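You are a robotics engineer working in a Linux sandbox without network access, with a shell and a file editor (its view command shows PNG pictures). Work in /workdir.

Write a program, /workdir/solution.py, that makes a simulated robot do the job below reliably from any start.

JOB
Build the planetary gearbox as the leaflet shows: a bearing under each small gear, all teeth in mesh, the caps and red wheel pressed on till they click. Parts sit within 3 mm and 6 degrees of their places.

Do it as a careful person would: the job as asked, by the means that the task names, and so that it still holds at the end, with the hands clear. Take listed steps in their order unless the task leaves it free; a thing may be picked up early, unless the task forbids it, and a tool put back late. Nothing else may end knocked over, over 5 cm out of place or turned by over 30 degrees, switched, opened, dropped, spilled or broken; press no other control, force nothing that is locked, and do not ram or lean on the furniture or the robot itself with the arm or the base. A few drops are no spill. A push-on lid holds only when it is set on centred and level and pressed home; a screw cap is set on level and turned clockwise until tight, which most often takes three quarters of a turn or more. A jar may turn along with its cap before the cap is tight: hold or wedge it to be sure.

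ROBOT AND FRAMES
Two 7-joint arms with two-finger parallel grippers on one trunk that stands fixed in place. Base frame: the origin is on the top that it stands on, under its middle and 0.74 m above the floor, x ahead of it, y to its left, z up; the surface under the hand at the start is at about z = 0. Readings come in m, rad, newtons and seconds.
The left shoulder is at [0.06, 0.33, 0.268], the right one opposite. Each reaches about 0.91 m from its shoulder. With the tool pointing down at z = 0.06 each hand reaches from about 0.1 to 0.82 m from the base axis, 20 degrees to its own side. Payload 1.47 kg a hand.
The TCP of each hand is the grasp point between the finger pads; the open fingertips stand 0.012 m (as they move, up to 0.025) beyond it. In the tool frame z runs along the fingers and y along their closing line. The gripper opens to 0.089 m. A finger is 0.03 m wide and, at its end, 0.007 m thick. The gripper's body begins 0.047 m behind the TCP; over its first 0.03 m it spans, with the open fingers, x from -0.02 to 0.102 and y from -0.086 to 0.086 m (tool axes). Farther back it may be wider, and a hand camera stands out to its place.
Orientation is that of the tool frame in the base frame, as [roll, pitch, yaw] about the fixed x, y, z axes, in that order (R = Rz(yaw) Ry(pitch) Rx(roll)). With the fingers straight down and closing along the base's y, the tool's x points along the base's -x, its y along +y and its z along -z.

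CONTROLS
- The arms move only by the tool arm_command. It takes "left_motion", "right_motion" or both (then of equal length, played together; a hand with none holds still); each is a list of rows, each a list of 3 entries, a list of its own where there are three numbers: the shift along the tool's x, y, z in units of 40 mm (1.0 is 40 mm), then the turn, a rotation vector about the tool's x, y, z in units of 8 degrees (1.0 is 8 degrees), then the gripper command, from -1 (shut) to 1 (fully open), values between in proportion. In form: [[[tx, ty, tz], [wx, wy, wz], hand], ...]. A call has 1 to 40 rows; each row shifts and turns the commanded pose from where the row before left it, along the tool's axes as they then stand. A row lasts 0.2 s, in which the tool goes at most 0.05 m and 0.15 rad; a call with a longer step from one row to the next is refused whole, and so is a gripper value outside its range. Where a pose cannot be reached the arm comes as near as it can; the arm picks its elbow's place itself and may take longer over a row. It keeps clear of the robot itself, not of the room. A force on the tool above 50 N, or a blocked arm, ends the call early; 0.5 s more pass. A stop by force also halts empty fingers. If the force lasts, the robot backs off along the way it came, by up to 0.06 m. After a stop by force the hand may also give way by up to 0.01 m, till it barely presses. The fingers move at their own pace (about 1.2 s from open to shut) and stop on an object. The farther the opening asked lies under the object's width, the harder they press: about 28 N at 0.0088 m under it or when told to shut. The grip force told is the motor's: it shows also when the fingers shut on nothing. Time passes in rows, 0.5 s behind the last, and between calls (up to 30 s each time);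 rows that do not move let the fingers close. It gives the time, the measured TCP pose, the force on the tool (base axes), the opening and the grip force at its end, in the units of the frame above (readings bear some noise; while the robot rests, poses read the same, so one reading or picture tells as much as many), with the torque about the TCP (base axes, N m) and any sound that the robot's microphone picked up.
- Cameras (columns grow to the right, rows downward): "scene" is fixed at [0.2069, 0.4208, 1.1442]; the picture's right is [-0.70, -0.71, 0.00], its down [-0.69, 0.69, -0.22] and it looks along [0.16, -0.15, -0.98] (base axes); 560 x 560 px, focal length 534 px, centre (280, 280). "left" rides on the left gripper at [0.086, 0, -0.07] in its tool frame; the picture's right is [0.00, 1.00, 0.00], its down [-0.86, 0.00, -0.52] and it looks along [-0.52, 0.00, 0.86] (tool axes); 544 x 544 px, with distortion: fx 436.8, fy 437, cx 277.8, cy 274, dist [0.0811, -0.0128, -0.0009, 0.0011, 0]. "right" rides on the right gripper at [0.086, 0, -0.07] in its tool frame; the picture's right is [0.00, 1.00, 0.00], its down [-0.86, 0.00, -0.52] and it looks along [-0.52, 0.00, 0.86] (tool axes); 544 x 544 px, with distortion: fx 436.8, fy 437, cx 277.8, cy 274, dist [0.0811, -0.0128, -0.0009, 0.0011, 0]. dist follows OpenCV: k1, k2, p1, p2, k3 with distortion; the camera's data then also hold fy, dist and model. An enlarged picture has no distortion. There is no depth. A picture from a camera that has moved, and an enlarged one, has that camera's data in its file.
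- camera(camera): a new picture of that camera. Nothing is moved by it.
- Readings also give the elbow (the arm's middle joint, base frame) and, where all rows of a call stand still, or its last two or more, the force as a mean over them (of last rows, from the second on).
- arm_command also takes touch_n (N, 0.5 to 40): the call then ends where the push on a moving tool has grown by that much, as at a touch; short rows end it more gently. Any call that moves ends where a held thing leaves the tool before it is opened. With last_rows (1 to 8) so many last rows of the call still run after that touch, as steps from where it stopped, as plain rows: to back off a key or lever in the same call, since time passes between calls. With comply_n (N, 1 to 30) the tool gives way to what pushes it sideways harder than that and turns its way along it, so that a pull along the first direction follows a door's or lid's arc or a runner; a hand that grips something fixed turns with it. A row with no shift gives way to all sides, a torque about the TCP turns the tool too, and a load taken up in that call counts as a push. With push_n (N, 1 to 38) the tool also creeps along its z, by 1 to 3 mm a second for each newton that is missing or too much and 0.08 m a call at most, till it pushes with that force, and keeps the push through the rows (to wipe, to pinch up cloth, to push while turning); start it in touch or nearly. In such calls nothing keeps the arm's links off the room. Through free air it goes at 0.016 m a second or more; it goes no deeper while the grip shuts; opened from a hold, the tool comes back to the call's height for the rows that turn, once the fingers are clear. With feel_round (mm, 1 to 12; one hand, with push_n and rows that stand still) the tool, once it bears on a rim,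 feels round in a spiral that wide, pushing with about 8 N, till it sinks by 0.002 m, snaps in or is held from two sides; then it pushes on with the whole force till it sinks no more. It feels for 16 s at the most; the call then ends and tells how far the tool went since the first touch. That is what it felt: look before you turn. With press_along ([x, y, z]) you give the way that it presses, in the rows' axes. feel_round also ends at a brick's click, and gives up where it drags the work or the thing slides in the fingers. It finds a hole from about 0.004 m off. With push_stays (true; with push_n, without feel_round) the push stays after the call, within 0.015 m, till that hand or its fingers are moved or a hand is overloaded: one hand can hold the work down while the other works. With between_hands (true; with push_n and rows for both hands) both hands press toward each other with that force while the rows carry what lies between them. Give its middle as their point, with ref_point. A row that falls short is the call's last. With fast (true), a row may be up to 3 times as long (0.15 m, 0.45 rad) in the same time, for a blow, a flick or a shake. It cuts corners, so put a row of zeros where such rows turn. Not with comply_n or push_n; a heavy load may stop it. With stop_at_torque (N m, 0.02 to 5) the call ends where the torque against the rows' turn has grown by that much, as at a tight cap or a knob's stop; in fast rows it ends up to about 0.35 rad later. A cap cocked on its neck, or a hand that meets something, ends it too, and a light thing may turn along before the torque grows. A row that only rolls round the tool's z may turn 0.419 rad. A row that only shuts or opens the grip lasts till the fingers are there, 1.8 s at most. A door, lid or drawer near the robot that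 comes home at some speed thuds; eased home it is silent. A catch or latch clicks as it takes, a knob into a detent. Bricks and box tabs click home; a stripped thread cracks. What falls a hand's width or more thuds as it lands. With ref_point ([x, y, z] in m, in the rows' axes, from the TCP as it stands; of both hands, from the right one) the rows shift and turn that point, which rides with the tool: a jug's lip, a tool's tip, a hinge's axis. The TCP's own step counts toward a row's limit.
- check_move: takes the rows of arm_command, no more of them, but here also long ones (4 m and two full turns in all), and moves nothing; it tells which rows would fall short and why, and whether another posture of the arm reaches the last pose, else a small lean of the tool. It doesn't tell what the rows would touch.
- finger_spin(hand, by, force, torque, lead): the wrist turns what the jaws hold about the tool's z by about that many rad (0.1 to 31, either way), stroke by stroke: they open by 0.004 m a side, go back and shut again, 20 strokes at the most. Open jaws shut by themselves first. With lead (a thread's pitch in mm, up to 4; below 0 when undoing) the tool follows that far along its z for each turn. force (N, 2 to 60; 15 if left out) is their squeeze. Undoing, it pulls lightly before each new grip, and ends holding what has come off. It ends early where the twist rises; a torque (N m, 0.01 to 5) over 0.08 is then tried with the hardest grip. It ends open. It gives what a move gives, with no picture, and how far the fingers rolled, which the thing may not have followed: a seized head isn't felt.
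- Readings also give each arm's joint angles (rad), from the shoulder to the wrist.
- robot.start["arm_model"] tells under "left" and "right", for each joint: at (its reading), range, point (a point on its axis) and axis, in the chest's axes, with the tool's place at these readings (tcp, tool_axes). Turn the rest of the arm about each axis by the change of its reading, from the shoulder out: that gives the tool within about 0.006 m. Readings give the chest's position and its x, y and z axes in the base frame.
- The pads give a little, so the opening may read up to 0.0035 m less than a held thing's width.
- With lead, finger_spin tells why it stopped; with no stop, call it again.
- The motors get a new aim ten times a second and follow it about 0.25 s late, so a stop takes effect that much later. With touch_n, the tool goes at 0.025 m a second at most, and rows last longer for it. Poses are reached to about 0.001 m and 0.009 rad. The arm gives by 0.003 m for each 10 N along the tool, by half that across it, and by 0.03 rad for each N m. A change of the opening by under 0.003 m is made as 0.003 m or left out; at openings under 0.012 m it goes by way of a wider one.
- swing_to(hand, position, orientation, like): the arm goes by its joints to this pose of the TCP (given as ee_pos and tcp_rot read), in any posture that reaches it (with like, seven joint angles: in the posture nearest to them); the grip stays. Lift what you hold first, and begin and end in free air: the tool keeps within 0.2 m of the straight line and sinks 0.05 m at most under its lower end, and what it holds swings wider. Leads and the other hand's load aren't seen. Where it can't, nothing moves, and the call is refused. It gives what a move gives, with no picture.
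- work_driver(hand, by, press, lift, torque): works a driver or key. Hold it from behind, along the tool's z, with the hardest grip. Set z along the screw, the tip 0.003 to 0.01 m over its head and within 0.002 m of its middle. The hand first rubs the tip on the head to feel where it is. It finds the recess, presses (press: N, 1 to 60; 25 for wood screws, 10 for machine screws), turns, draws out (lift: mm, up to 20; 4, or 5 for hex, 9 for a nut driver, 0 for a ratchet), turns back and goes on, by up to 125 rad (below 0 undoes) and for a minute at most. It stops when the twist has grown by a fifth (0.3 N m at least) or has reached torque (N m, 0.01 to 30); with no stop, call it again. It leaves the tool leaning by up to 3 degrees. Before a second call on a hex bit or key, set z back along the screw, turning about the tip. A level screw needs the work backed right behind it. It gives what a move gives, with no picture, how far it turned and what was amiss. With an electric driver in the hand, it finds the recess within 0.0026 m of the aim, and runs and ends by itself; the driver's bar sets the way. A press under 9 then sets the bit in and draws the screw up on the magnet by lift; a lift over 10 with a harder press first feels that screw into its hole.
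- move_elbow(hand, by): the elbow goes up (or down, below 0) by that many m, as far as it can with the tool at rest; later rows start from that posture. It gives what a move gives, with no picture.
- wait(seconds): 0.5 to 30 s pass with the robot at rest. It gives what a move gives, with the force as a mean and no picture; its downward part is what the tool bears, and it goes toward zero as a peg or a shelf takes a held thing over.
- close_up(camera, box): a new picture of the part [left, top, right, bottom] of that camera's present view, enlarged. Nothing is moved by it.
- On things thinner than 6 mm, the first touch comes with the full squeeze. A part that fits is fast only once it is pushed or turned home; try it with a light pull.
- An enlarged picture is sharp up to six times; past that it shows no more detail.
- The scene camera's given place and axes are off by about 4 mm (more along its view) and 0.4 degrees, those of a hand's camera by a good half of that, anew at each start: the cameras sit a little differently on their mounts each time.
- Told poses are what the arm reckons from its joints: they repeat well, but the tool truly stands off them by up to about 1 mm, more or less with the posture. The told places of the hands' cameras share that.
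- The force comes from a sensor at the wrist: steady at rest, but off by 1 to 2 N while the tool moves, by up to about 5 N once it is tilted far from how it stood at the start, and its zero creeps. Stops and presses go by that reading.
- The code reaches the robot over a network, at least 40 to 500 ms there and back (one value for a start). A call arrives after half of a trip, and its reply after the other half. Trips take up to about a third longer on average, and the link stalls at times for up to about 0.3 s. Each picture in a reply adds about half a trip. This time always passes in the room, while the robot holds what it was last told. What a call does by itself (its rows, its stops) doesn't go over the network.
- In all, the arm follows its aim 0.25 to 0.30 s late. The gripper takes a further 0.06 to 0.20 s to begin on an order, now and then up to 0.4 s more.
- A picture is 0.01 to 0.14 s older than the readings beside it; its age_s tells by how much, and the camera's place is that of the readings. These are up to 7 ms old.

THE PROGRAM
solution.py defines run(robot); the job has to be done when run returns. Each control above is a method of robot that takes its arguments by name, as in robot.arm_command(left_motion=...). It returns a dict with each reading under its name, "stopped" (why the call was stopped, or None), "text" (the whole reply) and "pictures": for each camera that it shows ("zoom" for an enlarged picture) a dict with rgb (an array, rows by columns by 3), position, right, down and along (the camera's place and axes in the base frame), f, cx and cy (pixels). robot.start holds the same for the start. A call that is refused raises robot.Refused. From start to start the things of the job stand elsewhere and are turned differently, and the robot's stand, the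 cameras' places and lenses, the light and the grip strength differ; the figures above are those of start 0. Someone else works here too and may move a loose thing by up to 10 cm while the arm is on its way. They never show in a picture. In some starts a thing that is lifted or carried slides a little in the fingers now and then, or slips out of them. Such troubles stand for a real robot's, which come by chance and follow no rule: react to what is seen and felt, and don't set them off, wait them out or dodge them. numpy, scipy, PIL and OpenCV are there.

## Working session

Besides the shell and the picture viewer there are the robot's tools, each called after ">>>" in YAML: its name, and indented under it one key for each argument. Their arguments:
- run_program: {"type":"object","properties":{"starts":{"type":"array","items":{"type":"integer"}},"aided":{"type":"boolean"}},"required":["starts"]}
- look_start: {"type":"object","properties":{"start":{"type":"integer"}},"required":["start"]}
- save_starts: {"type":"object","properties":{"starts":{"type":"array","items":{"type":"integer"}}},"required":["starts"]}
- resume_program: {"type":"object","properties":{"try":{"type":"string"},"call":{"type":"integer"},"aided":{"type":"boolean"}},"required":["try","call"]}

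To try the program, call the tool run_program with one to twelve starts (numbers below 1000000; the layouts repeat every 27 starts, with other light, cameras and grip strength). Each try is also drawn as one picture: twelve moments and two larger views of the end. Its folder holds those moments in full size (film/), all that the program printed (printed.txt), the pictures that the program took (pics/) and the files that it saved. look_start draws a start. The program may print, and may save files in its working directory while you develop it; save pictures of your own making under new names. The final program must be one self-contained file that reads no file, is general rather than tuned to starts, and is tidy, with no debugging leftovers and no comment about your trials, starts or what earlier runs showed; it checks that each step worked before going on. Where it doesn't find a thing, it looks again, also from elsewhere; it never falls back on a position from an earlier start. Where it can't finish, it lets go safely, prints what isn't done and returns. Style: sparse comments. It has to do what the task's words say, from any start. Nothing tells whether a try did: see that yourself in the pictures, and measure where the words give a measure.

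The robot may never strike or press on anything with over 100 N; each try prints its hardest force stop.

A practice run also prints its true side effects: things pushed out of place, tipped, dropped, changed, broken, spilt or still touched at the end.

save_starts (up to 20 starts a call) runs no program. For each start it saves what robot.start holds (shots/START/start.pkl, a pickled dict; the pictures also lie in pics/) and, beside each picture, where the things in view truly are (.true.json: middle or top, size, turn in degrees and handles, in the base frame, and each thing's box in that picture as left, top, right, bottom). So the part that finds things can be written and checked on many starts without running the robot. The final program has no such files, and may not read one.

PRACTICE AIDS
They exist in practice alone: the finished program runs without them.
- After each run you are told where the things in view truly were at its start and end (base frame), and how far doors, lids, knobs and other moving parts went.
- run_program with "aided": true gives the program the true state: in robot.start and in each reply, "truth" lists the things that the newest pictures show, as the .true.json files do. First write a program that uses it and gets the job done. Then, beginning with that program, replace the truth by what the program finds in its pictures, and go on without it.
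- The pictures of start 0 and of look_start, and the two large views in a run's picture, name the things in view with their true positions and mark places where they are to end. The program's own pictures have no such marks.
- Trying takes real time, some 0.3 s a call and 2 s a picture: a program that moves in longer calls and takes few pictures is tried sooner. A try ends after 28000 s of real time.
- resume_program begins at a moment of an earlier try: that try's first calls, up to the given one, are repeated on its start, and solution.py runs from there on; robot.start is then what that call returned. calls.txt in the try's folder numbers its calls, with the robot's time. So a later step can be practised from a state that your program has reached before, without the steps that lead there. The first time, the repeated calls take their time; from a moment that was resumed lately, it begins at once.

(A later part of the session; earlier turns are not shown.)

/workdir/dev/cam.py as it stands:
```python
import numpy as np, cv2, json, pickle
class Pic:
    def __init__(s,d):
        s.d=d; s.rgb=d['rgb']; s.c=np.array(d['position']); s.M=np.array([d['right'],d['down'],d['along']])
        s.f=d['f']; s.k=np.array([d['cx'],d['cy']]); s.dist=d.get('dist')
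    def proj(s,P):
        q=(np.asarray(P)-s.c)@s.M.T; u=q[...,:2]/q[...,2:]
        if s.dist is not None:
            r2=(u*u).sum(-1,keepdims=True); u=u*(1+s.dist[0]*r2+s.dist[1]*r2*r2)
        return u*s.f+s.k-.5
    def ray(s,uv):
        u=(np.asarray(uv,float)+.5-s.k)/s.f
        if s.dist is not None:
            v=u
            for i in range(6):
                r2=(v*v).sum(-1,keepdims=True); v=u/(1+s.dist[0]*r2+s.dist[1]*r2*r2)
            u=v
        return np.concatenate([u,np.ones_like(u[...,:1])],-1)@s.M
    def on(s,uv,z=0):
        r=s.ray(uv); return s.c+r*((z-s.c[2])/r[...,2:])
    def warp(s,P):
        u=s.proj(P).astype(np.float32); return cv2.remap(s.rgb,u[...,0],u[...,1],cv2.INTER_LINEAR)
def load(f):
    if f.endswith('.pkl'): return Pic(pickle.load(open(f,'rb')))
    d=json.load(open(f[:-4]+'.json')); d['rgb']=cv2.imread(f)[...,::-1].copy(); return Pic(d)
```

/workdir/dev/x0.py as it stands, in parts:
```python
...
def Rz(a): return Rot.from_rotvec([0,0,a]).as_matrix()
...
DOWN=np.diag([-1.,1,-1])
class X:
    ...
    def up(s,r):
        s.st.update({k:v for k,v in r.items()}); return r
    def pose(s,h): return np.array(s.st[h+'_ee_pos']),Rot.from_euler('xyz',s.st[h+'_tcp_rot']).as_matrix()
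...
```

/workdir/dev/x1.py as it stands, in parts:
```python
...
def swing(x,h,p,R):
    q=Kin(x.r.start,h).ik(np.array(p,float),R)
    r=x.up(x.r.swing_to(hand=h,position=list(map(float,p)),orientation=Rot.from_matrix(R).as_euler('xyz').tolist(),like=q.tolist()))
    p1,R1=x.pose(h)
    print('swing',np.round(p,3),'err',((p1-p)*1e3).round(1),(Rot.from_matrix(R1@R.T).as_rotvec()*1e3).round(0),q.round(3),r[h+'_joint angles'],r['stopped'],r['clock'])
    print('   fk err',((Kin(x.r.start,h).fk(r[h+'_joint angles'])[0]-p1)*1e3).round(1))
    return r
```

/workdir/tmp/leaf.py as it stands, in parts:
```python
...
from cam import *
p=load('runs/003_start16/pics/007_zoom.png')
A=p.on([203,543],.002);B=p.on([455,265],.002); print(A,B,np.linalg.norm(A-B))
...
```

View /workdir/tmp/a.png

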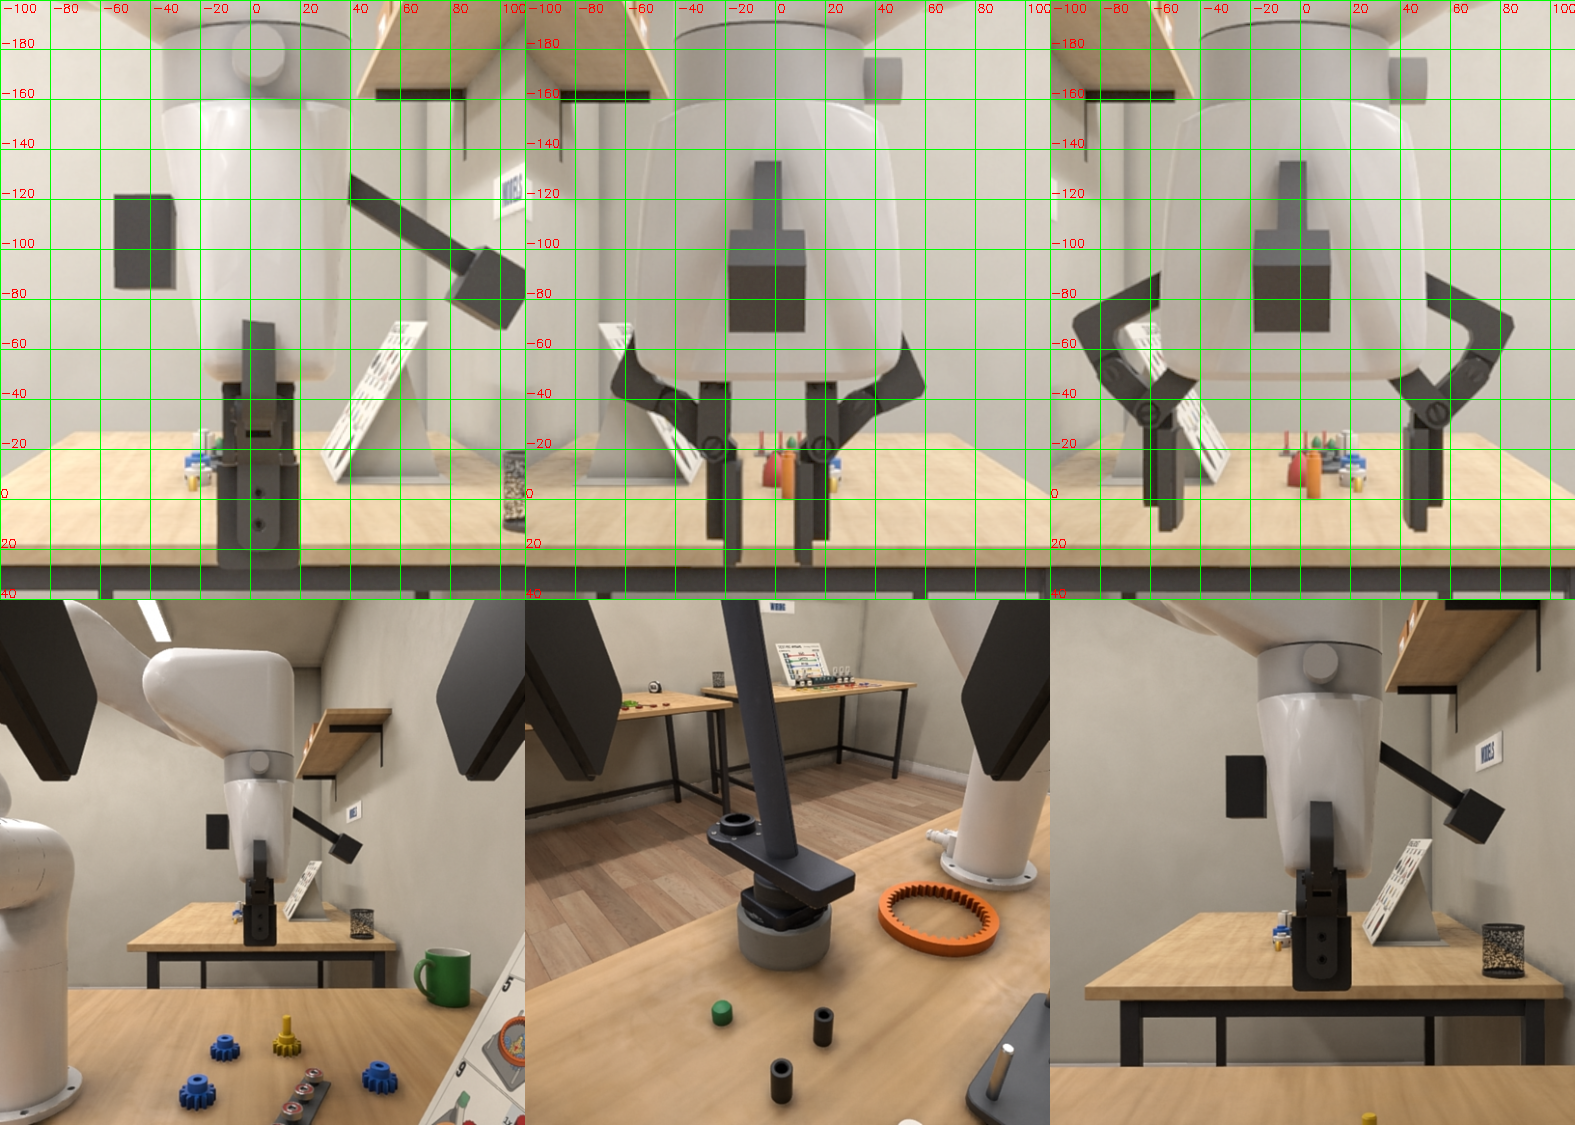

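```bash
cd /workdir
cat > tmp/leaf2.py <<'E'
import sys; sys.path.insert(0,'dev')
from cam import *
from scipy.optimize import least_squares
a=np.radians(60)
def frame(x,y,t):
    n=np.array([np.cos(t),np.sin(t),0]); u=np.array([np.sin(t),-np.cos(t),0]); v=n*np.cos(a)+np.array([0,0,1])*np.sin(a)
    return np.array([x,y,.003]),u,v,n
p=load('runs/003_start16/pics/007_zoom.png')
o,u,v,n=frame(.5235,.108,np.radians(1.05))
g=np.mgrid[.31:-.01:-.0005,-.22:.22:.0005]
T=p.warp(o+g[0][...,None]*v+g[1][...,None]*u)
cv2.imwrite('tmp/leafT.png',T[...,::-1])
sift=cv2.SIFT_create()
res={};tiles=[]
for s in range(27):
    pics=[load(f'shots/{s}/pics/000_{c}.png') for c in('scene','left','right')]
    Ts=cv2.resize(cv2.cvtColor(T,cv2.COLOR_RGB2GRAY),None,fx=.4,fy=.4,interpolation=cv2.INTER_AREA)
    k0,d0=sift.detectAndCompute(Ts,None); M=[]
    for q in pics:
        k1,d1=sift.detectAndCompute(cv2.resize(cv2.cvtColor(q.rgb,cv2.COLOR_RGB2GRAY),None,fx=2,fy=2),None)
        for m,m2 in cv2.BFMatcher().knnMatch(d0,d1,k=2):
            if m.distance<.85*m2.distance:
                a0=np.array(k0[m.queryIdx].pt)/.4*.0005; uu,vv=a0[0]-.22,.31-a0[1]
                W=q.on(np.array(k1[m.trainIdx].pt)/2-.25,.003+vv*np.sin(a)); M.append([vv*np.cos(a),-uu,W[0],W[1]])
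    M=np.array(M,np.float32); best=(0,)
    for t in np.radians(np.arange(-180,180,1.)):
        R=np.array([[np.cos(t),-np.sin(t)],[np.sin(t),np.cos(t)]]); O=M[:,2:]-M[:,:2]@R.T
        D=np.exp(-(np.linalg.norm(O[:,None]-O,axis=2)/.006)**2); i=D.sum(1).argmax()
        if D[i].sum()>best[0]: best=(D[i].sum(),*(D[i]@O/D[i].sum()),t)
    res[s]=best[1:]
    b=json.load(open(f'shots/{s}/pics/000_scene.true.json'))['things'][0]['centre']
    o,u,v,n=frame(*best[1:]); print(s,np.round(best,3),'base u,n',round((b-o)@u,3),round((b-o)@n,3),'sh',[(round((np.array([.06,y,0])-o)@u,2),round((np.array([.06,y,0])-o)@n,2)) for y in(.33,-.33)])
    g=np.mgrid[.4:-.7:-.005,-1:.9:.005]; P=o+g[0][...,None]*n+g[1][...,None]*u
    im=pics[0].warp(P).copy()
    for q in pics[1:]:
        w=q.warp(P); m=(im.sum(2)==0)&((P-q.c)@q.M[2]>.1); im[m]=w[m]
    for y in (0,.3,-.5): cv2.line(im,(0,int((.4-y)/.005)),(999,int((.4-y)/.005)),(0,255,0))
    cv2.line(im,(200,0),(200,999),(0,255,0));cv2.putText(im,str(s),(3,15),0,.6,(255,0,0),2)
    tiles.append(im)
pickle.dump(res,open('dev/leaf.pkl','wb'))
tiles.append(cv2.resize(T,tiles[0].shape[1::-1]))
cv2.imwrite('tmp/a.png',np.vstack([np.hstack(tiles[i*4:i*4+4]) for i in range(7)])[...,::-1])
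E
python3 tmp/leaf2.py | sed 's/np.float64//g'
```

```text
0 [ 1.73364e+02  5.20000e-01  6.00000e-02 -8.38000e-01] base u,n 0.034 -0.23 sh [((0.16), (-0.51)), ((0.6), (-0.02))]
1 [1.05959e+02 5.14000e-01 1.78000e-01 7.00000e-02] base u,n -0.085 -0.25 sh [((-0.18), (-0.44)), ((0.48), (-0.49))]
2 [ 1.75516e+02  5.00000e-01  2.40000e-02 -8.70000e-02] base u,n 0.016 -0.296 sh [((-0.27), (-0.46)), ((0.39), (-0.41))]
3 [135.517   0.517   0.233   0.14 ] base u,n 0.066 -0.242 sh [((-0.16), (-0.44)), ((0.49), (-0.53))]
4 [ 2.45021e+02  4.67000e-01  3.00000e-02 -6.63000e-01] base u,n -0.104 -0.128 sh [((0.01), (-0.51)), ((0.53), (-0.1))]
5 [1.04865e+02 5.07000e-01 5.40000e-02 1.22000e-01] base u,n -0.094 -0.34 sh [((-0.33), (-0.41)), ((0.33), (-0.49))]
6 [5.8482e+01 4.4400e-01 3.4400e-01 1.7000e-02] base u,n 0.076 -0.173 sh [((0.01), (-0.38)), ((0.67), (-0.4))]
7 [ 8.1762e+01  5.2900e-01  7.5000e-02 -8.5500e-01] base u,n 0.053 -0.216 sh [((0.19), (-0.5)), ((0.62), (-0.0))]
8 [ 2.17995e+02  5.44000e-01 -2.15000e-01 -1.46600e+00] base u,n -0.055 -0.322 sh [((0.42), (-0.59)), ((0.49), (0.06))]
9 [ 1.28943e+02  5.07000e-01 -5.00000e-03  6.63000e-01] base u,n -0.032 -0.214 sh [((-0.54), (-0.15)), ((-0.02), (-0.55))]
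10 [159.24    0.527   0.224  -0.175] base u,n 0.123 -0.271 sh [((-0.02), (-0.48)), ((0.63), (-0.36))]
11 [134.201   0.526   0.139  -0.925] base u,n 0.038 -0.281 sh [((0.26), (-0.43)), ((0.65), (0.09))]
12 [ 8.403e+01  4.940e-01  6.800e-02 -8.380e-01] base u,n 0.054 -0.197 sh [((0.15), (-0.49)), ((0.59), (0.0))]
13 [ 2.42726e+02  5.31000e-01 -2.90000e-02  5.76000e-01] base u,n -0.049 -0.214 sh [((-0.56), (-0.2)), ((-0.0), (-0.56))]
14 [ 1.11516e+02  5.82000e-01  6.40000e-02 -6.98000e-01] base u,n 0.049 -0.234 sh [((0.13), (-0.57)), ((0.64), (-0.15))]
15 [ 6.5708e+01  5.3200e-01 -1.9000e-02  7.5000e-01] base u,n 0.035 -0.272 sh [((-0.58), (-0.11)), ((-0.09), (-0.56))]
16 [2.16797e+02 5.20000e-01 1.11000e-01 0.00000e+00] base u,n 0.071 -0.213 sh [((-0.22), (-0.46)), ((0.44), (-0.46))]
17 [ 1.86052e+02  4.52000e-01  8.30000e-02 -1.40000e-01] base u,n 0.072 -0.229 sh [((-0.19), (-0.42)), ((0.46), (-0.33))]
18 [1.66593e+02 4.77000e-01 1.41000e-01 5.20000e-02] base u,n -0.012 -0.115 sh [((-0.21), (-0.41)), ((0.45), (-0.44))]
19 [2.08012e+02 4.99000e-01 4.00000e-02 1.92000e-01] base u,n -0.061 -0.204 sh [((-0.37), (-0.38)), ((0.28), (-0.5))]
20 [ 1.24198e+02  5.32000e-01 -9.80000e-02  6.28000e-01] base u,n 0.039 -0.217 sh [((-0.62), (-0.13)), ((-0.09), (-0.52))]
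21 [261.14    0.52   -0.     -0.803] base u,n -0.029 -0.234 sh [((0.1), (-0.56)), ((0.56), (-0.08))]
22 [2.56566e+02 4.81000e-01 3.40000e-02 7.00000e-02] base u,n -0.032 -0.186 sh [((-0.33), (-0.4)), ((0.33), (-0.45))]
23 [204.778   0.362  -0.226  -1.431] base u,n -0.066 -0.319 sh [((0.22), (-0.59)), ((0.31), (0.06))]
24 [ 1.93672e+02  4.90000e-01  4.60000e-02 -8.90000e-01] base u,n -0.038 -0.21 sh [((0.16), (-0.49)), ((0.57), (0.02))]
25 [ 1.07813e+02  4.56000e-01 -4.20000e-02 -7.33000e-01] base u,n -0.112 -0.232 sh [((-0.01), (-0.54)), ((0.48), (-0.1))]
26 [ 9.9801e+01  4.5400e-01  7.1000e-02 -8.5500e-01] base u,n 0.027 -0.198 sh [((0.13), (-0.45)), ((0.56), (0.04))]
```

View /workdir/tmp/a.png

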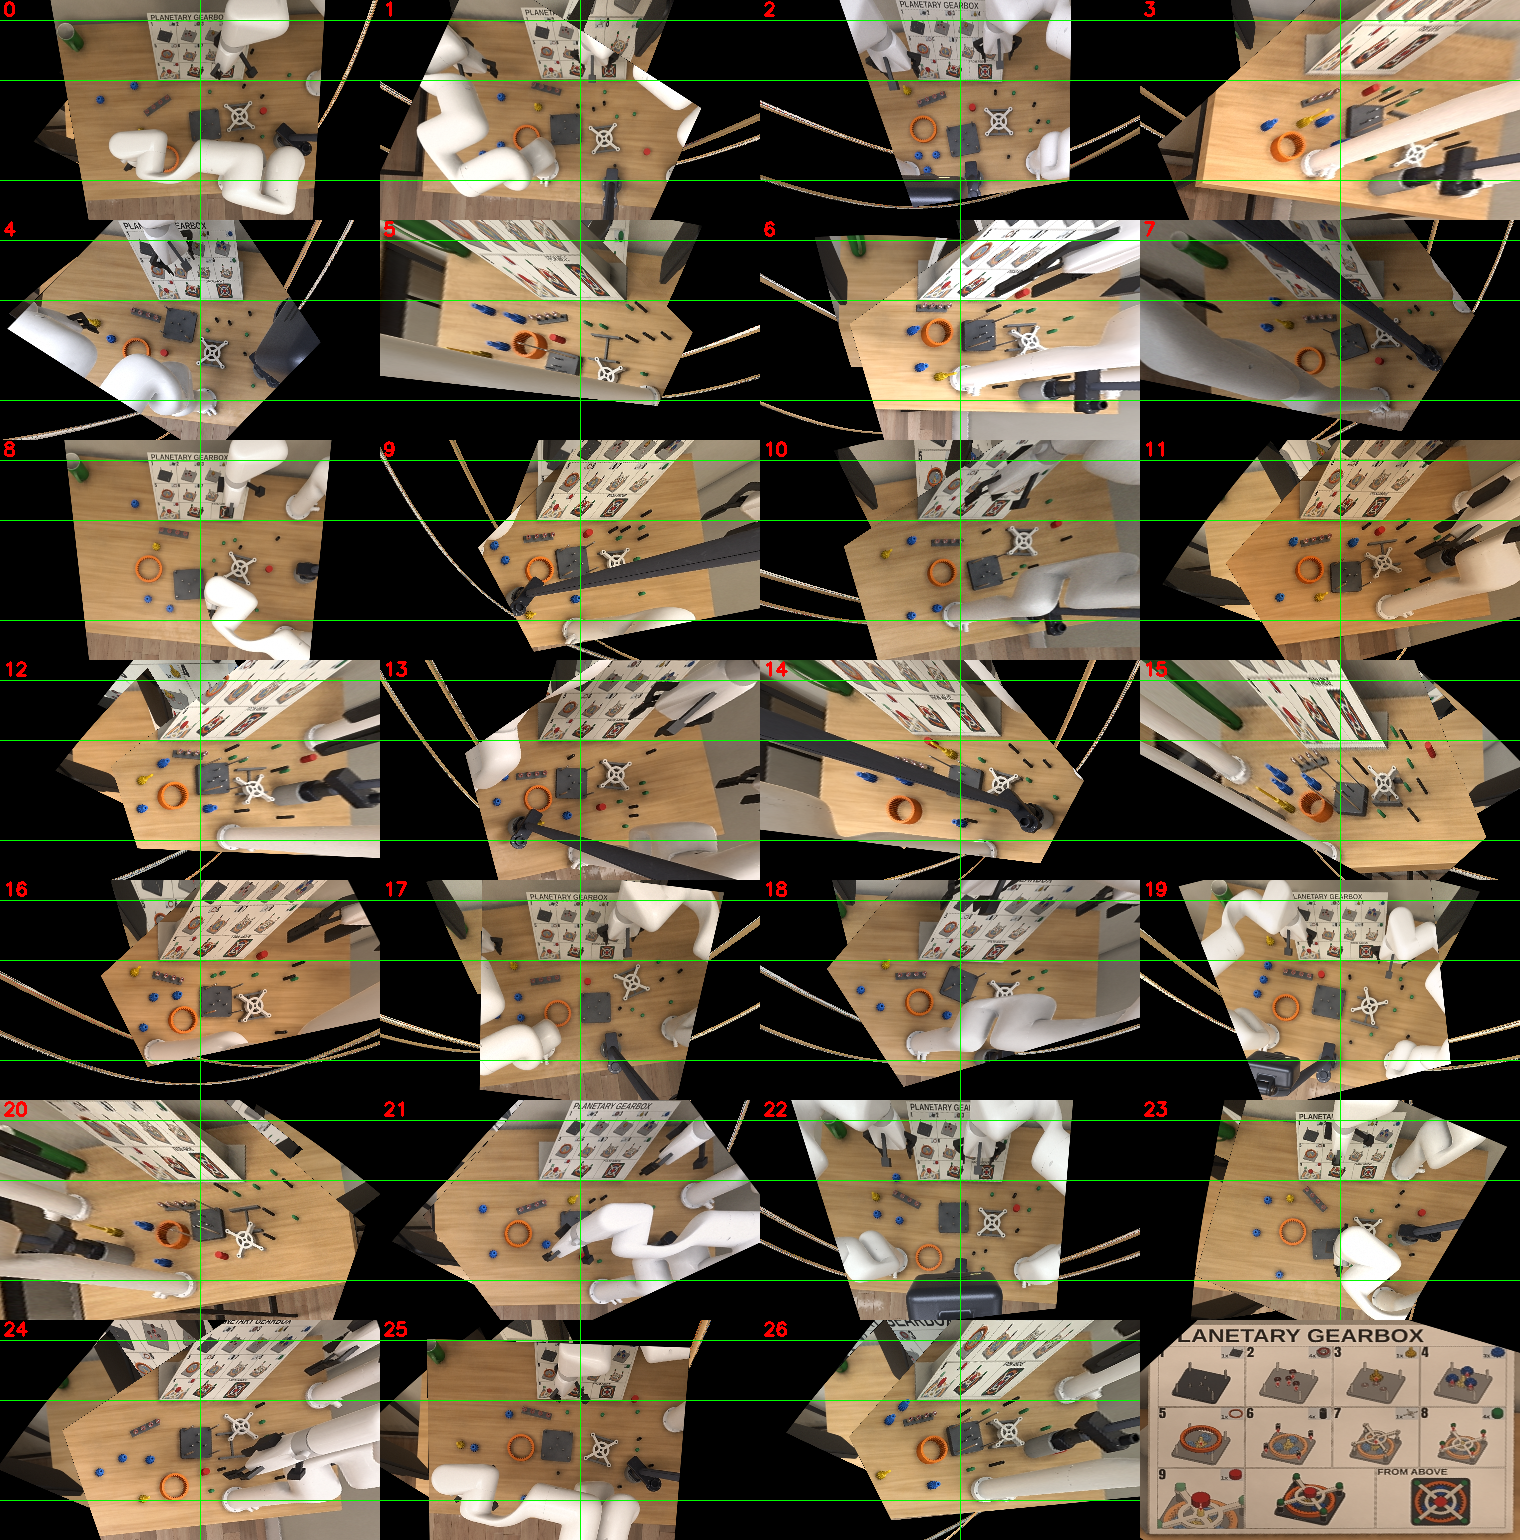

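```bash
cd /workdir
cat > tmp/rect.py <<'E'
import sys; sys.path.insert(0,'dev')
from cam import *
def rect(n,c,z,half,N=540):
    p=load(f'runs/004_start16/{n}.pkl'); g=np.mgrid[-half:half:N*1j,-half:half:N*1j]
    P=np.stack([c[0]-g[0],c[1]-g[1],g[0]*0+z],-1); im=p.warp(P).copy()
    for v in np.arange(-half,half,half/5):
        k=int((v+half)/2/half*(N-1)); cv2.line(im,(k,0),(k,8),(0,255,0)); cv2.line(im,(0,k),(8,k),(0,255,0)); cv2.putText(im,'%g'%round(v*1e3,1),(k+2,20),0,.35,(255,255,255))
    return im
ims=[rect('pla2',(.338,.233),.016,.025),rect('rin2',(.216+.05,.205),.016,.02),rect('cov2',(.284,-.14),.018,.1)]
cv2.imwrite('tmp/a.png',np.hstack(ims)[...,::-1])
# triangulate hand-picked points
def tri(obs):
    A=np.zeros((3,3));b=np.zeros(3)
    for n,uv in obs:
        p=load(f'runs/004_start16/{n}.pkl'); r=p.ray(uv); r/=np.linalg.norm(r); Q=np.eye(3)-np.outer(r,r); A+=Q;b+=Q@p.c
    return np.linalg.solve(A,b)
print(tri([('pins0',(274,286)),('pins3',(269,306))]),tri([('pins0',(275,250)),('pins3',(269,240))]))
print(tri([('pla1',(276,344)),('pla2',(280,260))]))
E
python3 tmp/rect.py
```

```text
[0.30685925 0.04111597 0.02700958] [0.30665145 0.04129503 0.0138187 ]
[0.33780685 0.23442547 0.02532593]
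```

View /workdir/tmp/a.png

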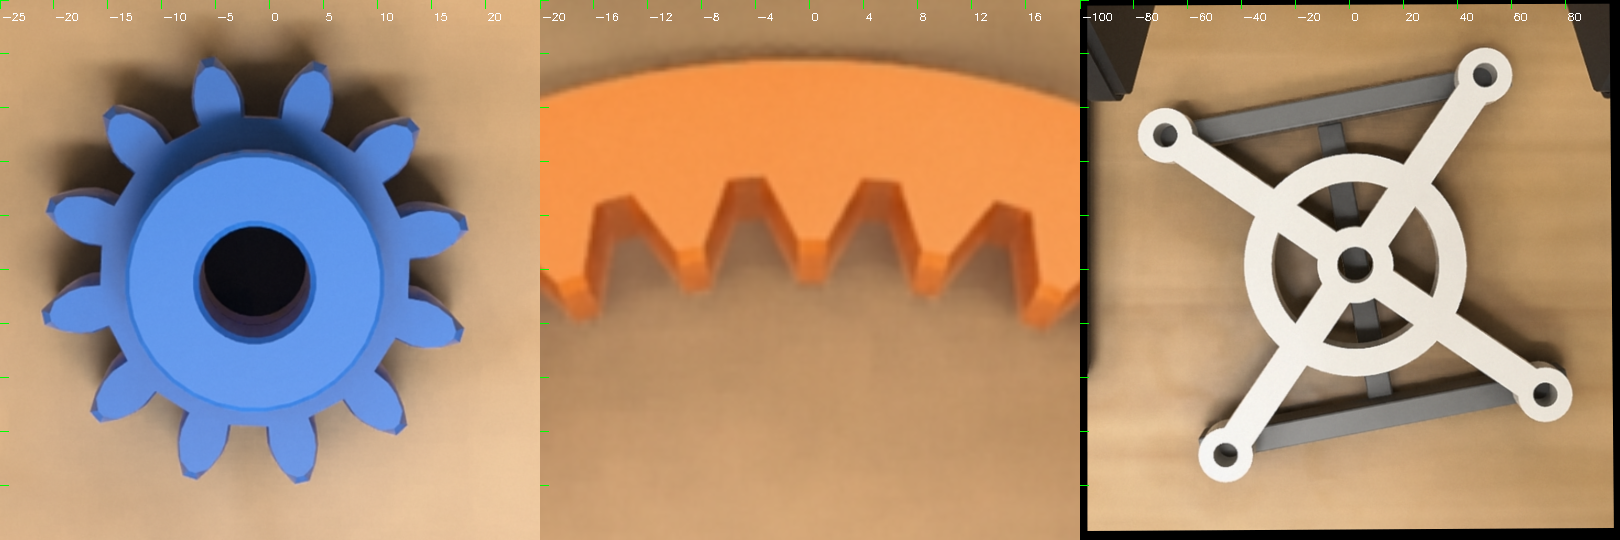

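```bash
cd /workdir; cat > tmp/c.py <<'E'
import pickle,numpy as np
from scipy.spatial.transform import Rotation as Rot
np.set_printoptions(suppress=True,precision=4,linewidth=150)
A=[]
for s in range(27):
    d=pickle.load(open(f'shots/{s}/start.pkl','rb'))
    for h in('left','right'):
        p=d['pictures'][h]; R=Rot.from_euler('xyz',d[h+'_tcp_rot']).as_matrix()
        A.append(np.r_[R.T@(p['position']-d[h+'_ee_pos']),R.T@p['right'],R.T@p['along'],p['f'],p['cx'],p['cy'],p['dist'][0]])
A=np.array(A); print(A[:6]); print(A.mean(0)); print(A.std(0))
E
python3 tmp/c.py
```

```text
[[  0.0851   0.0003  -0.0713   0.0029   1.      -0.0007  -0.5161   0.0022   0.8565 436.8    277.8    274.       0.0811]
 [  0.0848  -0.0001  -0.0711   0.0009   1.      -0.0008  -0.5165   0.0011   0.8563 436.8    277.8    274.       0.0811]
 [  0.0854   0.0005  -0.0715   0.0022   1.       0.0016  -0.5165  -0.0003   0.8563 436.8    277.8    274.       0.0811]
 [  0.0848   0.0005  -0.0712   0.0021   1.       0.0016  -0.516   -0.0004   0.8566 436.8    277.8    274.       0.0811]
 [  0.0858   0.001   -0.0712  -0.0014   1.       0.0005  -0.5166  -0.0013   0.8562 436.8    277.8    274.       0.0811]
 [  0.0851   0.0003  -0.0709   0.0004   1.      -0.0004  -0.5167   0.0006   0.8561 436.8    277.8    274.       0.0811]]
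[  0.0855   0.      -0.0712   0.0003   1.      -0.0001  -0.5171   0.0002   0.8559 436.8    277.8    274.       0.0811]
[0.0004 0.0005 0.0002 0.0012 0.     0.0011 0.001  0.0012 0.0006 0.     0.     0.     0.    ]
```

```bash
cd /workdir; cat > tmp/c.py <<'E'
import pickle,numpy as np,glob
np.set_printoptions(suppress=True,precision=4,linewidth=150)
for n in 'base0 base1 base2 pins3 rin0 rin2 pla0 pla1 sun0 bal2 cov0 cov1 spa0 whe1'.split():
    p=pickle.load(open(f'runs/004_start16/{n}.pkl','rb')); t,R=p['tool']
    print(n,np.r_[R.T@(p['position']-t),R.T@p['right'],R.T@p['along']],p['f'],p['cx'],p['cy'])
E
python3 tmp/c.py
```

```text
base0 [ 0.0857  0.0008 -0.0705  0.0007  1.     -0.     -0.5186  0.0003  0.8551] 504.4 274.3 313.9
base1 [ 0.0861  0.0001 -0.0715  0.0035  1.      0.0005 -0.5162  0.0014  0.8564] 503.4 273.7 313.8
base2 [ 0.0863 -0.0005 -0.0718  0.0009  1.     -0.0004 -0.5154  0.0008  0.8569] 501.4 272.7 312.5
pins3 [ 0.0859  0.0006 -0.0712  0.0031  1.     -0.0026 -0.5165  0.0038  0.8562] 1212.5 267.4 399.1
rin0 [ 0.0854  0.0007 -0.0717  0.      1.     -0.0044 -0.5151  0.0037  0.8571] 699.5 270.4 327.3
rin2 [ 0.0865  0.0005 -0.071   0.0001  1.     -0.0013 -0.5207  0.0011  0.8538] 699.3 276.6 324.1
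pla0 [ 0.0858  0.0005 -0.0709 -0.0003  1.      0.002  -0.5173 -0.0018  0.8558] 1860.6 271.2 424.3
pla1 [ 0.0848  0.0008 -0.0717  0.0014  1.     -0.0023 -0.516   0.0026  0.8567] 1845.5 269.0 403.9
sun0 [ 0.0856  0.0001 -0.0711  0.0012  1.     -0.0029 -0.5172  0.0031  0.8559] 1493.4 276.5 397.1
bal2 [ 0.0861  0.0003 -0.0711  0.0038  1.      0.0002 -0.5195  0.0017  0.8544] 2643.3 276.8 477.0
cov0 [ 0.0847 -0.0002 -0.0713  0.0002  1.     -0.0036 -0.5176  0.0031  0.8556] 576.3 274.5 339.3
cov1 [ 0.0847  0.0004 -0.0706  0.0008  1.     -0.0009 -0.5166  0.0011  0.8563] 575.0 273.9 339.7
spa0 [ 0.0849  0.0004 -0.0712 -0.0006  1.     -0.0014 -0.5175  0.0008  0.8557] 2641.0 282.8 596.7
whe1 [ 0.0843 -0.0002 -0.0706  0.0006  1.      0.0008 -0.5158 -0.0004  0.8567] 1889.0 279.9 508.1
```

```bash
cd /workdir; cat dev/x0.py dev/x1.py > solution.py; cat >> solution.py <<'E'
def run(robot):
    x=X(robot); h='left'
    swing(x,'right',[.3,-.4,.3],Rz(np.pi)@DOWN)
    R=Rz(2.)@DOWN; P=np.array([.307,.04,.09]); log=[]
    swing(x,h,P+[0,0,.1],R); swing(x,h,P,R)
    cmd=P.copy()
    def shot(tag):
        z=robot.close_up(camera=h,box=[178,230,378,430])['pictures']['zoom']; z['tool']=x.pose(h); z['cmd']=cmd.copy(); z['tag']=tag; z['R']=R; log.append(z)
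    def step(d,n=1,**k):
        cmd[:]+=np.array(d)/1e3
        x.up(robot.arm_command(left_motion=[[(R.T@np.array(d)/40/n).tolist(),[0,0,0],1]]*n,**k)); shot(str(d))
    shot('0'); shot('0')
    for i in range(7): step([.2,0,0])
    for i in range(4): step([0,-.4,0])
    for i in range(3): step([0,0,-2])
    step([0,0,-4],2,touch_n=3); step([0,0,10]); step([-1.4,1.6,0])
    for d in ([.05,0,.1],[-.05,0,.1],[0,.1,.05]):
        swing(x,h,P+d,Rz(2.5)@DOWN); swing(x,h,P,R); cmd=P.copy(); shot('swing')
    pickle.dump(log,open('log.pkl','wb'))
E
cat > tmp/c.py <<'E'
import sys,glob; sys.path.insert(0,'dev')
from cam import *
from scipy.spatial.transform import Rotation as Rot
np.set_printoptions(suppress=True,precision=2,linewidth=170,floatmode='fixed')
L=pickle.load(open(sorted(glob.glob('runs/*/log.pkl'))[-1],'rb'))
g=np.mgrid[-.008:.008:.00005,-.008:.008:.00005]; P=np.stack([.307+g[1],.041+g[0],g[0]*0+.026],-1)
for z in L:
    p=Pic(z); told=p.c.copy(); M=p.M.copy()
    if z is L[0]: c0=p.c-z['cmd']; M0=p.M
    p.c=z['cmd']+c0; p.M=M0
    im=cv2.GaussianBlur(cv2.cvtColor(p.warp(P),cv2.COLOR_RGB2GRAY).astype(np.float32),(0,0),2)
    if z is L[0]: im0=im
    W=cv2.findTransformECC(im0,im,np.eye(2,3,dtype=np.float32),cv2.MOTION_TRANSLATION)[1]
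    print(z['tag'].ljust(14),'tcp-cmd',(z['tool'][0]-z['cmd'])*1e3,'cam-cmd',(told-p.c)*1e3,Rot.from_matrix(M.T@M0).as_rotvec()*1e3,'seen-cmd',-W[:,2]*.05)
E
```

```text
(no output)
```

>>> run_program:
  starts: [16]
  aided: true

```text
start 16: the program ran to its end; ended at 48 s after 48 calls; force stops 0; side effects: none; picture: runs/007_start16/film.png
truly, at the start (base frame, m): gearbox base middle [0.307, 0.04, 0.03], turned -90.0 degrees; ball bearing middle [0.441, 0.334, 0.016], turned -104.0 degrees; ball bearing middle [0.431, 0.296, 0.016], turned -104.0 degrees; ball bearing middle [0.421, 0.257, 0.016], turned -104.0 degrees; ball bearing middle [0.411, 0.218, 0.016], turned -104.0 degrees; sun gear middle [0.452, 0.443, 0.025], turned -53.0 degrees; planet gear middle [0.18, 0.4, 0.013], turned 34.0 degrees; planet gear middle [0.338, 0.233, 0.013], turned -18.0 degrees; planet gear middle [0.33, 0.348, 0.013], turned 25.0 degrees; ring gear middle [0.216, 0.205, 0.008], turned -91.0 degrees; spacer middle [0.153, -0.273, 0.015], turned 69.0 degrees; spacer middle [0.422, -0.313, 0.015], turned -11.0 degrees; spacer middle [0.489, -0.358, 0.015], turned 19.0 degrees; cover frame middle [0.284, -0.14, 0.014], turned -80.0 degrees; locking cap middle [0.44, -0.156, 0.008], turned -23.0 degrees; locking cap middle [0.419, -0.352, 0.008], turned -129.0 degrees
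truly, at the end (base frame, m): gearbox base middle [0.307, 0.04, 0.03], turned -90.0 degrees; ball bearing middle [0.441, 0.334, 0.016], turned -104.0 degrees; ball bearing middle [0.431, 0.296, 0.016], turned -104.0 degrees; ball bearing middle [0.421, 0.257, 0.016], turned -104.0 degrees; ball bearing middle [0.411, 0.218, 0.016], turned -104.0 degrees; sun gear middle [0.452, 0.443, 0.025], turned -53.0 degrees; planet gear middle [0.18, 0.4, 0.013], turned 34.0 degrees; planet gear middle [0.338, 0.233, 0.013], turned -18.0 degrees; planet gear middle [0.33, 0.348, 0.013], turned 25.0 degrees; ring gear middle [0.216, 0.205, 0.008], turned -91.0 degrees; spacer middle [0.153, -0.273, 0.015], turned 69.0 degrees; cover frame middle [0.284, -0.14, 0.014], turned -80.0 degrees; locking cap middle [0.44, -0.156, 0.008], turned -23.0 degrees; locking cap middle [0.449, 0.006, 0.008], turned 159.0 degrees; locking cap middle [0.436, 0.051, 0.008], turned -108.0 degrees; drive wheel middle [0.535, -0.187, 0.009], turned -31.0 degrees
swing [ 0.3 -0.4  0.3] err [-0.3  0.  -0.7] [ 4. -2. -2.] [-0.284 -0.806  0.     2.49  -0.     1.457 -0.284] [-0.279, -0.808, -0.007, 2.494, 0.0, 1.456, -0.281] None 3.3
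   fk err [-0.3 -0.  -0.2]
swing [0.307 0.04  0.19 ] err [ 0.1 -0.5 -0.5] [ 3.  2. -5.] [ 0.865 -0.251  0.     2.418 -0.     0.975 -0.276] [0.864, -0.248, 0.003, 2.414, 0.0, 0.977, -0.279] None 6.8
   fk err [-0.1 -0.4  0.6]
swing [0.307 0.04  0.09 ] err [ 0.2 -0.1  0.1] [6. 2. 4.] [ 0.865 -0.054  0.     2.548 -0.     0.647 -0.276] [0.85, -0.051, 0.016, 2.543, 0.0, 0.654, -0.272] None 8.3
   fk err [-0.1 -0.3  0.1]
swing [0.357 0.04  0.19 ] err [0.3 0.2 0.8] [ 0. -3.  3.] [ 0.773 -0.136  0.     2.304 -0.     0.974  0.132] [0.77, -0.138, 0.003, 2.306, -0.002, 0.972, 0.134] None 38.6
   fk err [-0.1  0.4 -0.6]
swing [0.307 0.04  0.09 ] err [-0.5  0.   0. ] [ 2.  0. -3.] [ 0.865 -0.054  0.     2.548 -0.     0.647 -0.276] [0.827, -0.054, 0.04, 2.548, 0.002, 0.649, -0.279] None 40.1
   fk err [ 0.  -0.1  0. ]
swing [0.257 0.04  0.19 ] err [ 0.5 -0.3  0.3] [-2. -1.  3.] [ 0.974 -0.359  0.     2.513 -0.     0.988  0.332] [0.944, -0.36, 0.03, 2.513, 0.012, 0.988, 0.325] None 42.4
   fk err [-0.8 -0.1 -0. ]
swing [0.307 0.04  0.09 ] err [ 0.3 -0.1  0.1] [ 1. -1. -1.] [ 0.865 -0.054  0.     2.548 -0.     0.647 -0.276] [0.941, -0.054, -0.075, 2.55, -0.01, 0.646, -0.269] None 44.1
   fk err [-0.7  0.3 -0.6]
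swing [0.307 0.14  0.14 ] err [-0.2 -0.1  0.5] [-4. -3. -0.] [ 0.656 -0.42   0.     2.719 -0.     0.843  0.014] [0.642, -0.426, 0.014, 2.723, 0.009, 0.838, 0.007] None 46.2
   fk err [ 0.3 -0.2  0.2]
swing [0.307 0.04  0.09 ] err [ 0.   0.  -0.4] [ 0.  2. -1.] [ 0.865 -0.054  0.     2.548 -0.     0.647 -0.276] [0.782, -0.051, 0.084, 2.546, 0.009, 0.649, -0.284] None 47.6
   fk err [-0.1 -0.3 -0.1]
```

```bash
cd /workdir; python3 tmp/c.py
```

```text
0              tcp-cmd [ 0.20 -0.10  0.10] cam-cmd [ 0.00 -0.00  0.00] [-0.00  0.00 -0.00] seen-cmd [ 0.00 -0.00]
0              tcp-cmd [ 0.20 -0.10  0.10] cam-cmd [ 0.00 -0.00  0.00] [-0.11 -0.12 -0.08] seen-cmd [-0.02  0.00]
[0.2, 0, 0]    tcp-cmd [ 0.10 -0.10  0.10] cam-cmd [-0.20 -0.00  0.10] [-0.11 -0.12 -0.08] seen-cmd [-0.21 -0.02]
[0.2, 0, 0]    tcp-cmd [-0.10 -0.10  0.10] cam-cmd [-0.40 -0.00  0.10] [-0.11 -0.12 -0.08] seen-cmd [-0.39 -0.01]
[0.2, 0, 0]    tcp-cmd [-0.30 -0.10  0.10] cam-cmd [-0.50 -0.00  0.10] [-0.11 -0.14  0.01] seen-cmd [-0.59 -0.00]
[0.2, 0, 0]    tcp-cmd [-0.50 -0.10  0.10] cam-cmd [-0.70 -0.00  0.10] [-0.13 -0.10  0.01] seen-cmd [-0.79 -0.00]
[0.2, 0, 0]    tcp-cmd [0.30 0.50 0.10] cam-cmd [-0.20  0.30 -0.10] [-0.32  0.00 -0.03] seen-cmd [-0.09  0.40]
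[0.2, 0, 0]    tcp-cmd [0.00 0.40 0.10] cam-cmd [-0.40  0.30 -0.10] [-0.30 -0.02 -0.11] seen-cmd [-0.32  0.42]
[0.2, 0, 0]    tcp-cmd [-0.20  0.40  0.10] cam-cmd [-0.60  0.30 -0.10] [-0.30 -0.02 -0.11] seen-cmd [-0.52  0.42]
[0, -0.4, 0]   tcp-cmd [ 0.20 -0.20  0.00] cam-cmd [-0.10 -0.10  0.00] [-0.47 -0.26 -0.09] seen-cmd [-0.03 -0.08]
[0, -0.4, 0]   tcp-cmd [0.20 0.30 0.00] cam-cmd [-0.10  0.30  0.00] [-0.47 -0.28 -0.00] seen-cmd [-0.04  0.33]
[0, -0.4, 0]   tcp-cmd [ 0.80 -0.30  0.10] cam-cmd [ 0.30 -0.20 -0.10] [-0.17  0.23 -0.10] seen-cmd [ 0.43 -0.22]
[0, -0.4, 0]   tcp-cmd [-0.50 -0.40  0.10] cam-cmd [-0.50 -0.40 -0.10] [-0.59 -0.29 -0.08] seen-cmd [-0.51 -0.25]
[0, 0, -2]     tcp-cmd [-0.20 -0.10 -0.10] cam-cmd [-0.60 -0.20 -0.10] [-0.15 -0.14  0.04] seen-cmd [-0.47 -0.25]
[0, 0, -2]     tcp-cmd [-0.40 -0.40 -0.30] cam-cmd [-0.70 -0.30  0.00] [-0.16  0.01  0.43] seen-cmd [-0.45 -0.26]
[0, 0, -2]     tcp-cmd [-0.10 -0.40 -0.50] cam-cmd [-0.50 -0.30 -0.40] [-0.49  0.12 -0.12] seen-cmd [-0.20 -0.60]
[0, 0, -4]     tcp-cmd [-0.10 -0.70  0.30] cam-cmd [-0.40 -0.40  0.00] [-0.28 -0.00 -0.03] seen-cmd [-0.30 -0.31]
[0, 0, 10]     tcp-cmd [-0.30 -0.10 -0.10] cam-cmd [-0.70 -0.10 -0.40] [-0.61 -0.40  0.14] seen-cmd [-0.42 -0.33]
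[-1.4, 1.6, 0] tcp-cmd [ 0.10 -0.00 -0.40] cam-cmd [-0.10 -0.00 -0.50] [-0.47 -0.15  0.16] seen-cmd [ 0.08 -0.16]
swing          tcp-cmd [-0.50  0.00  0.00] cam-cmd [-1.00 -0.00  0.20] [-2.53 -1.46 -3.59] seen-cmd [-0.40 -0.18]
swing          tcp-cmd [ 0.30 -0.10  0.10] cam-cmd [-0.70 -0.00  0.20] [-4.05 -5.50 -3.82] seen-cmd [ 0.29 -0.14]
swing          tcp-cmd [ 0.00  0.00 -0.40] cam-cmd [-1.20 -0.30 -0.20] [-3.30  0.26 -5.11] seen-cmd [-0.46 -0.58]
```

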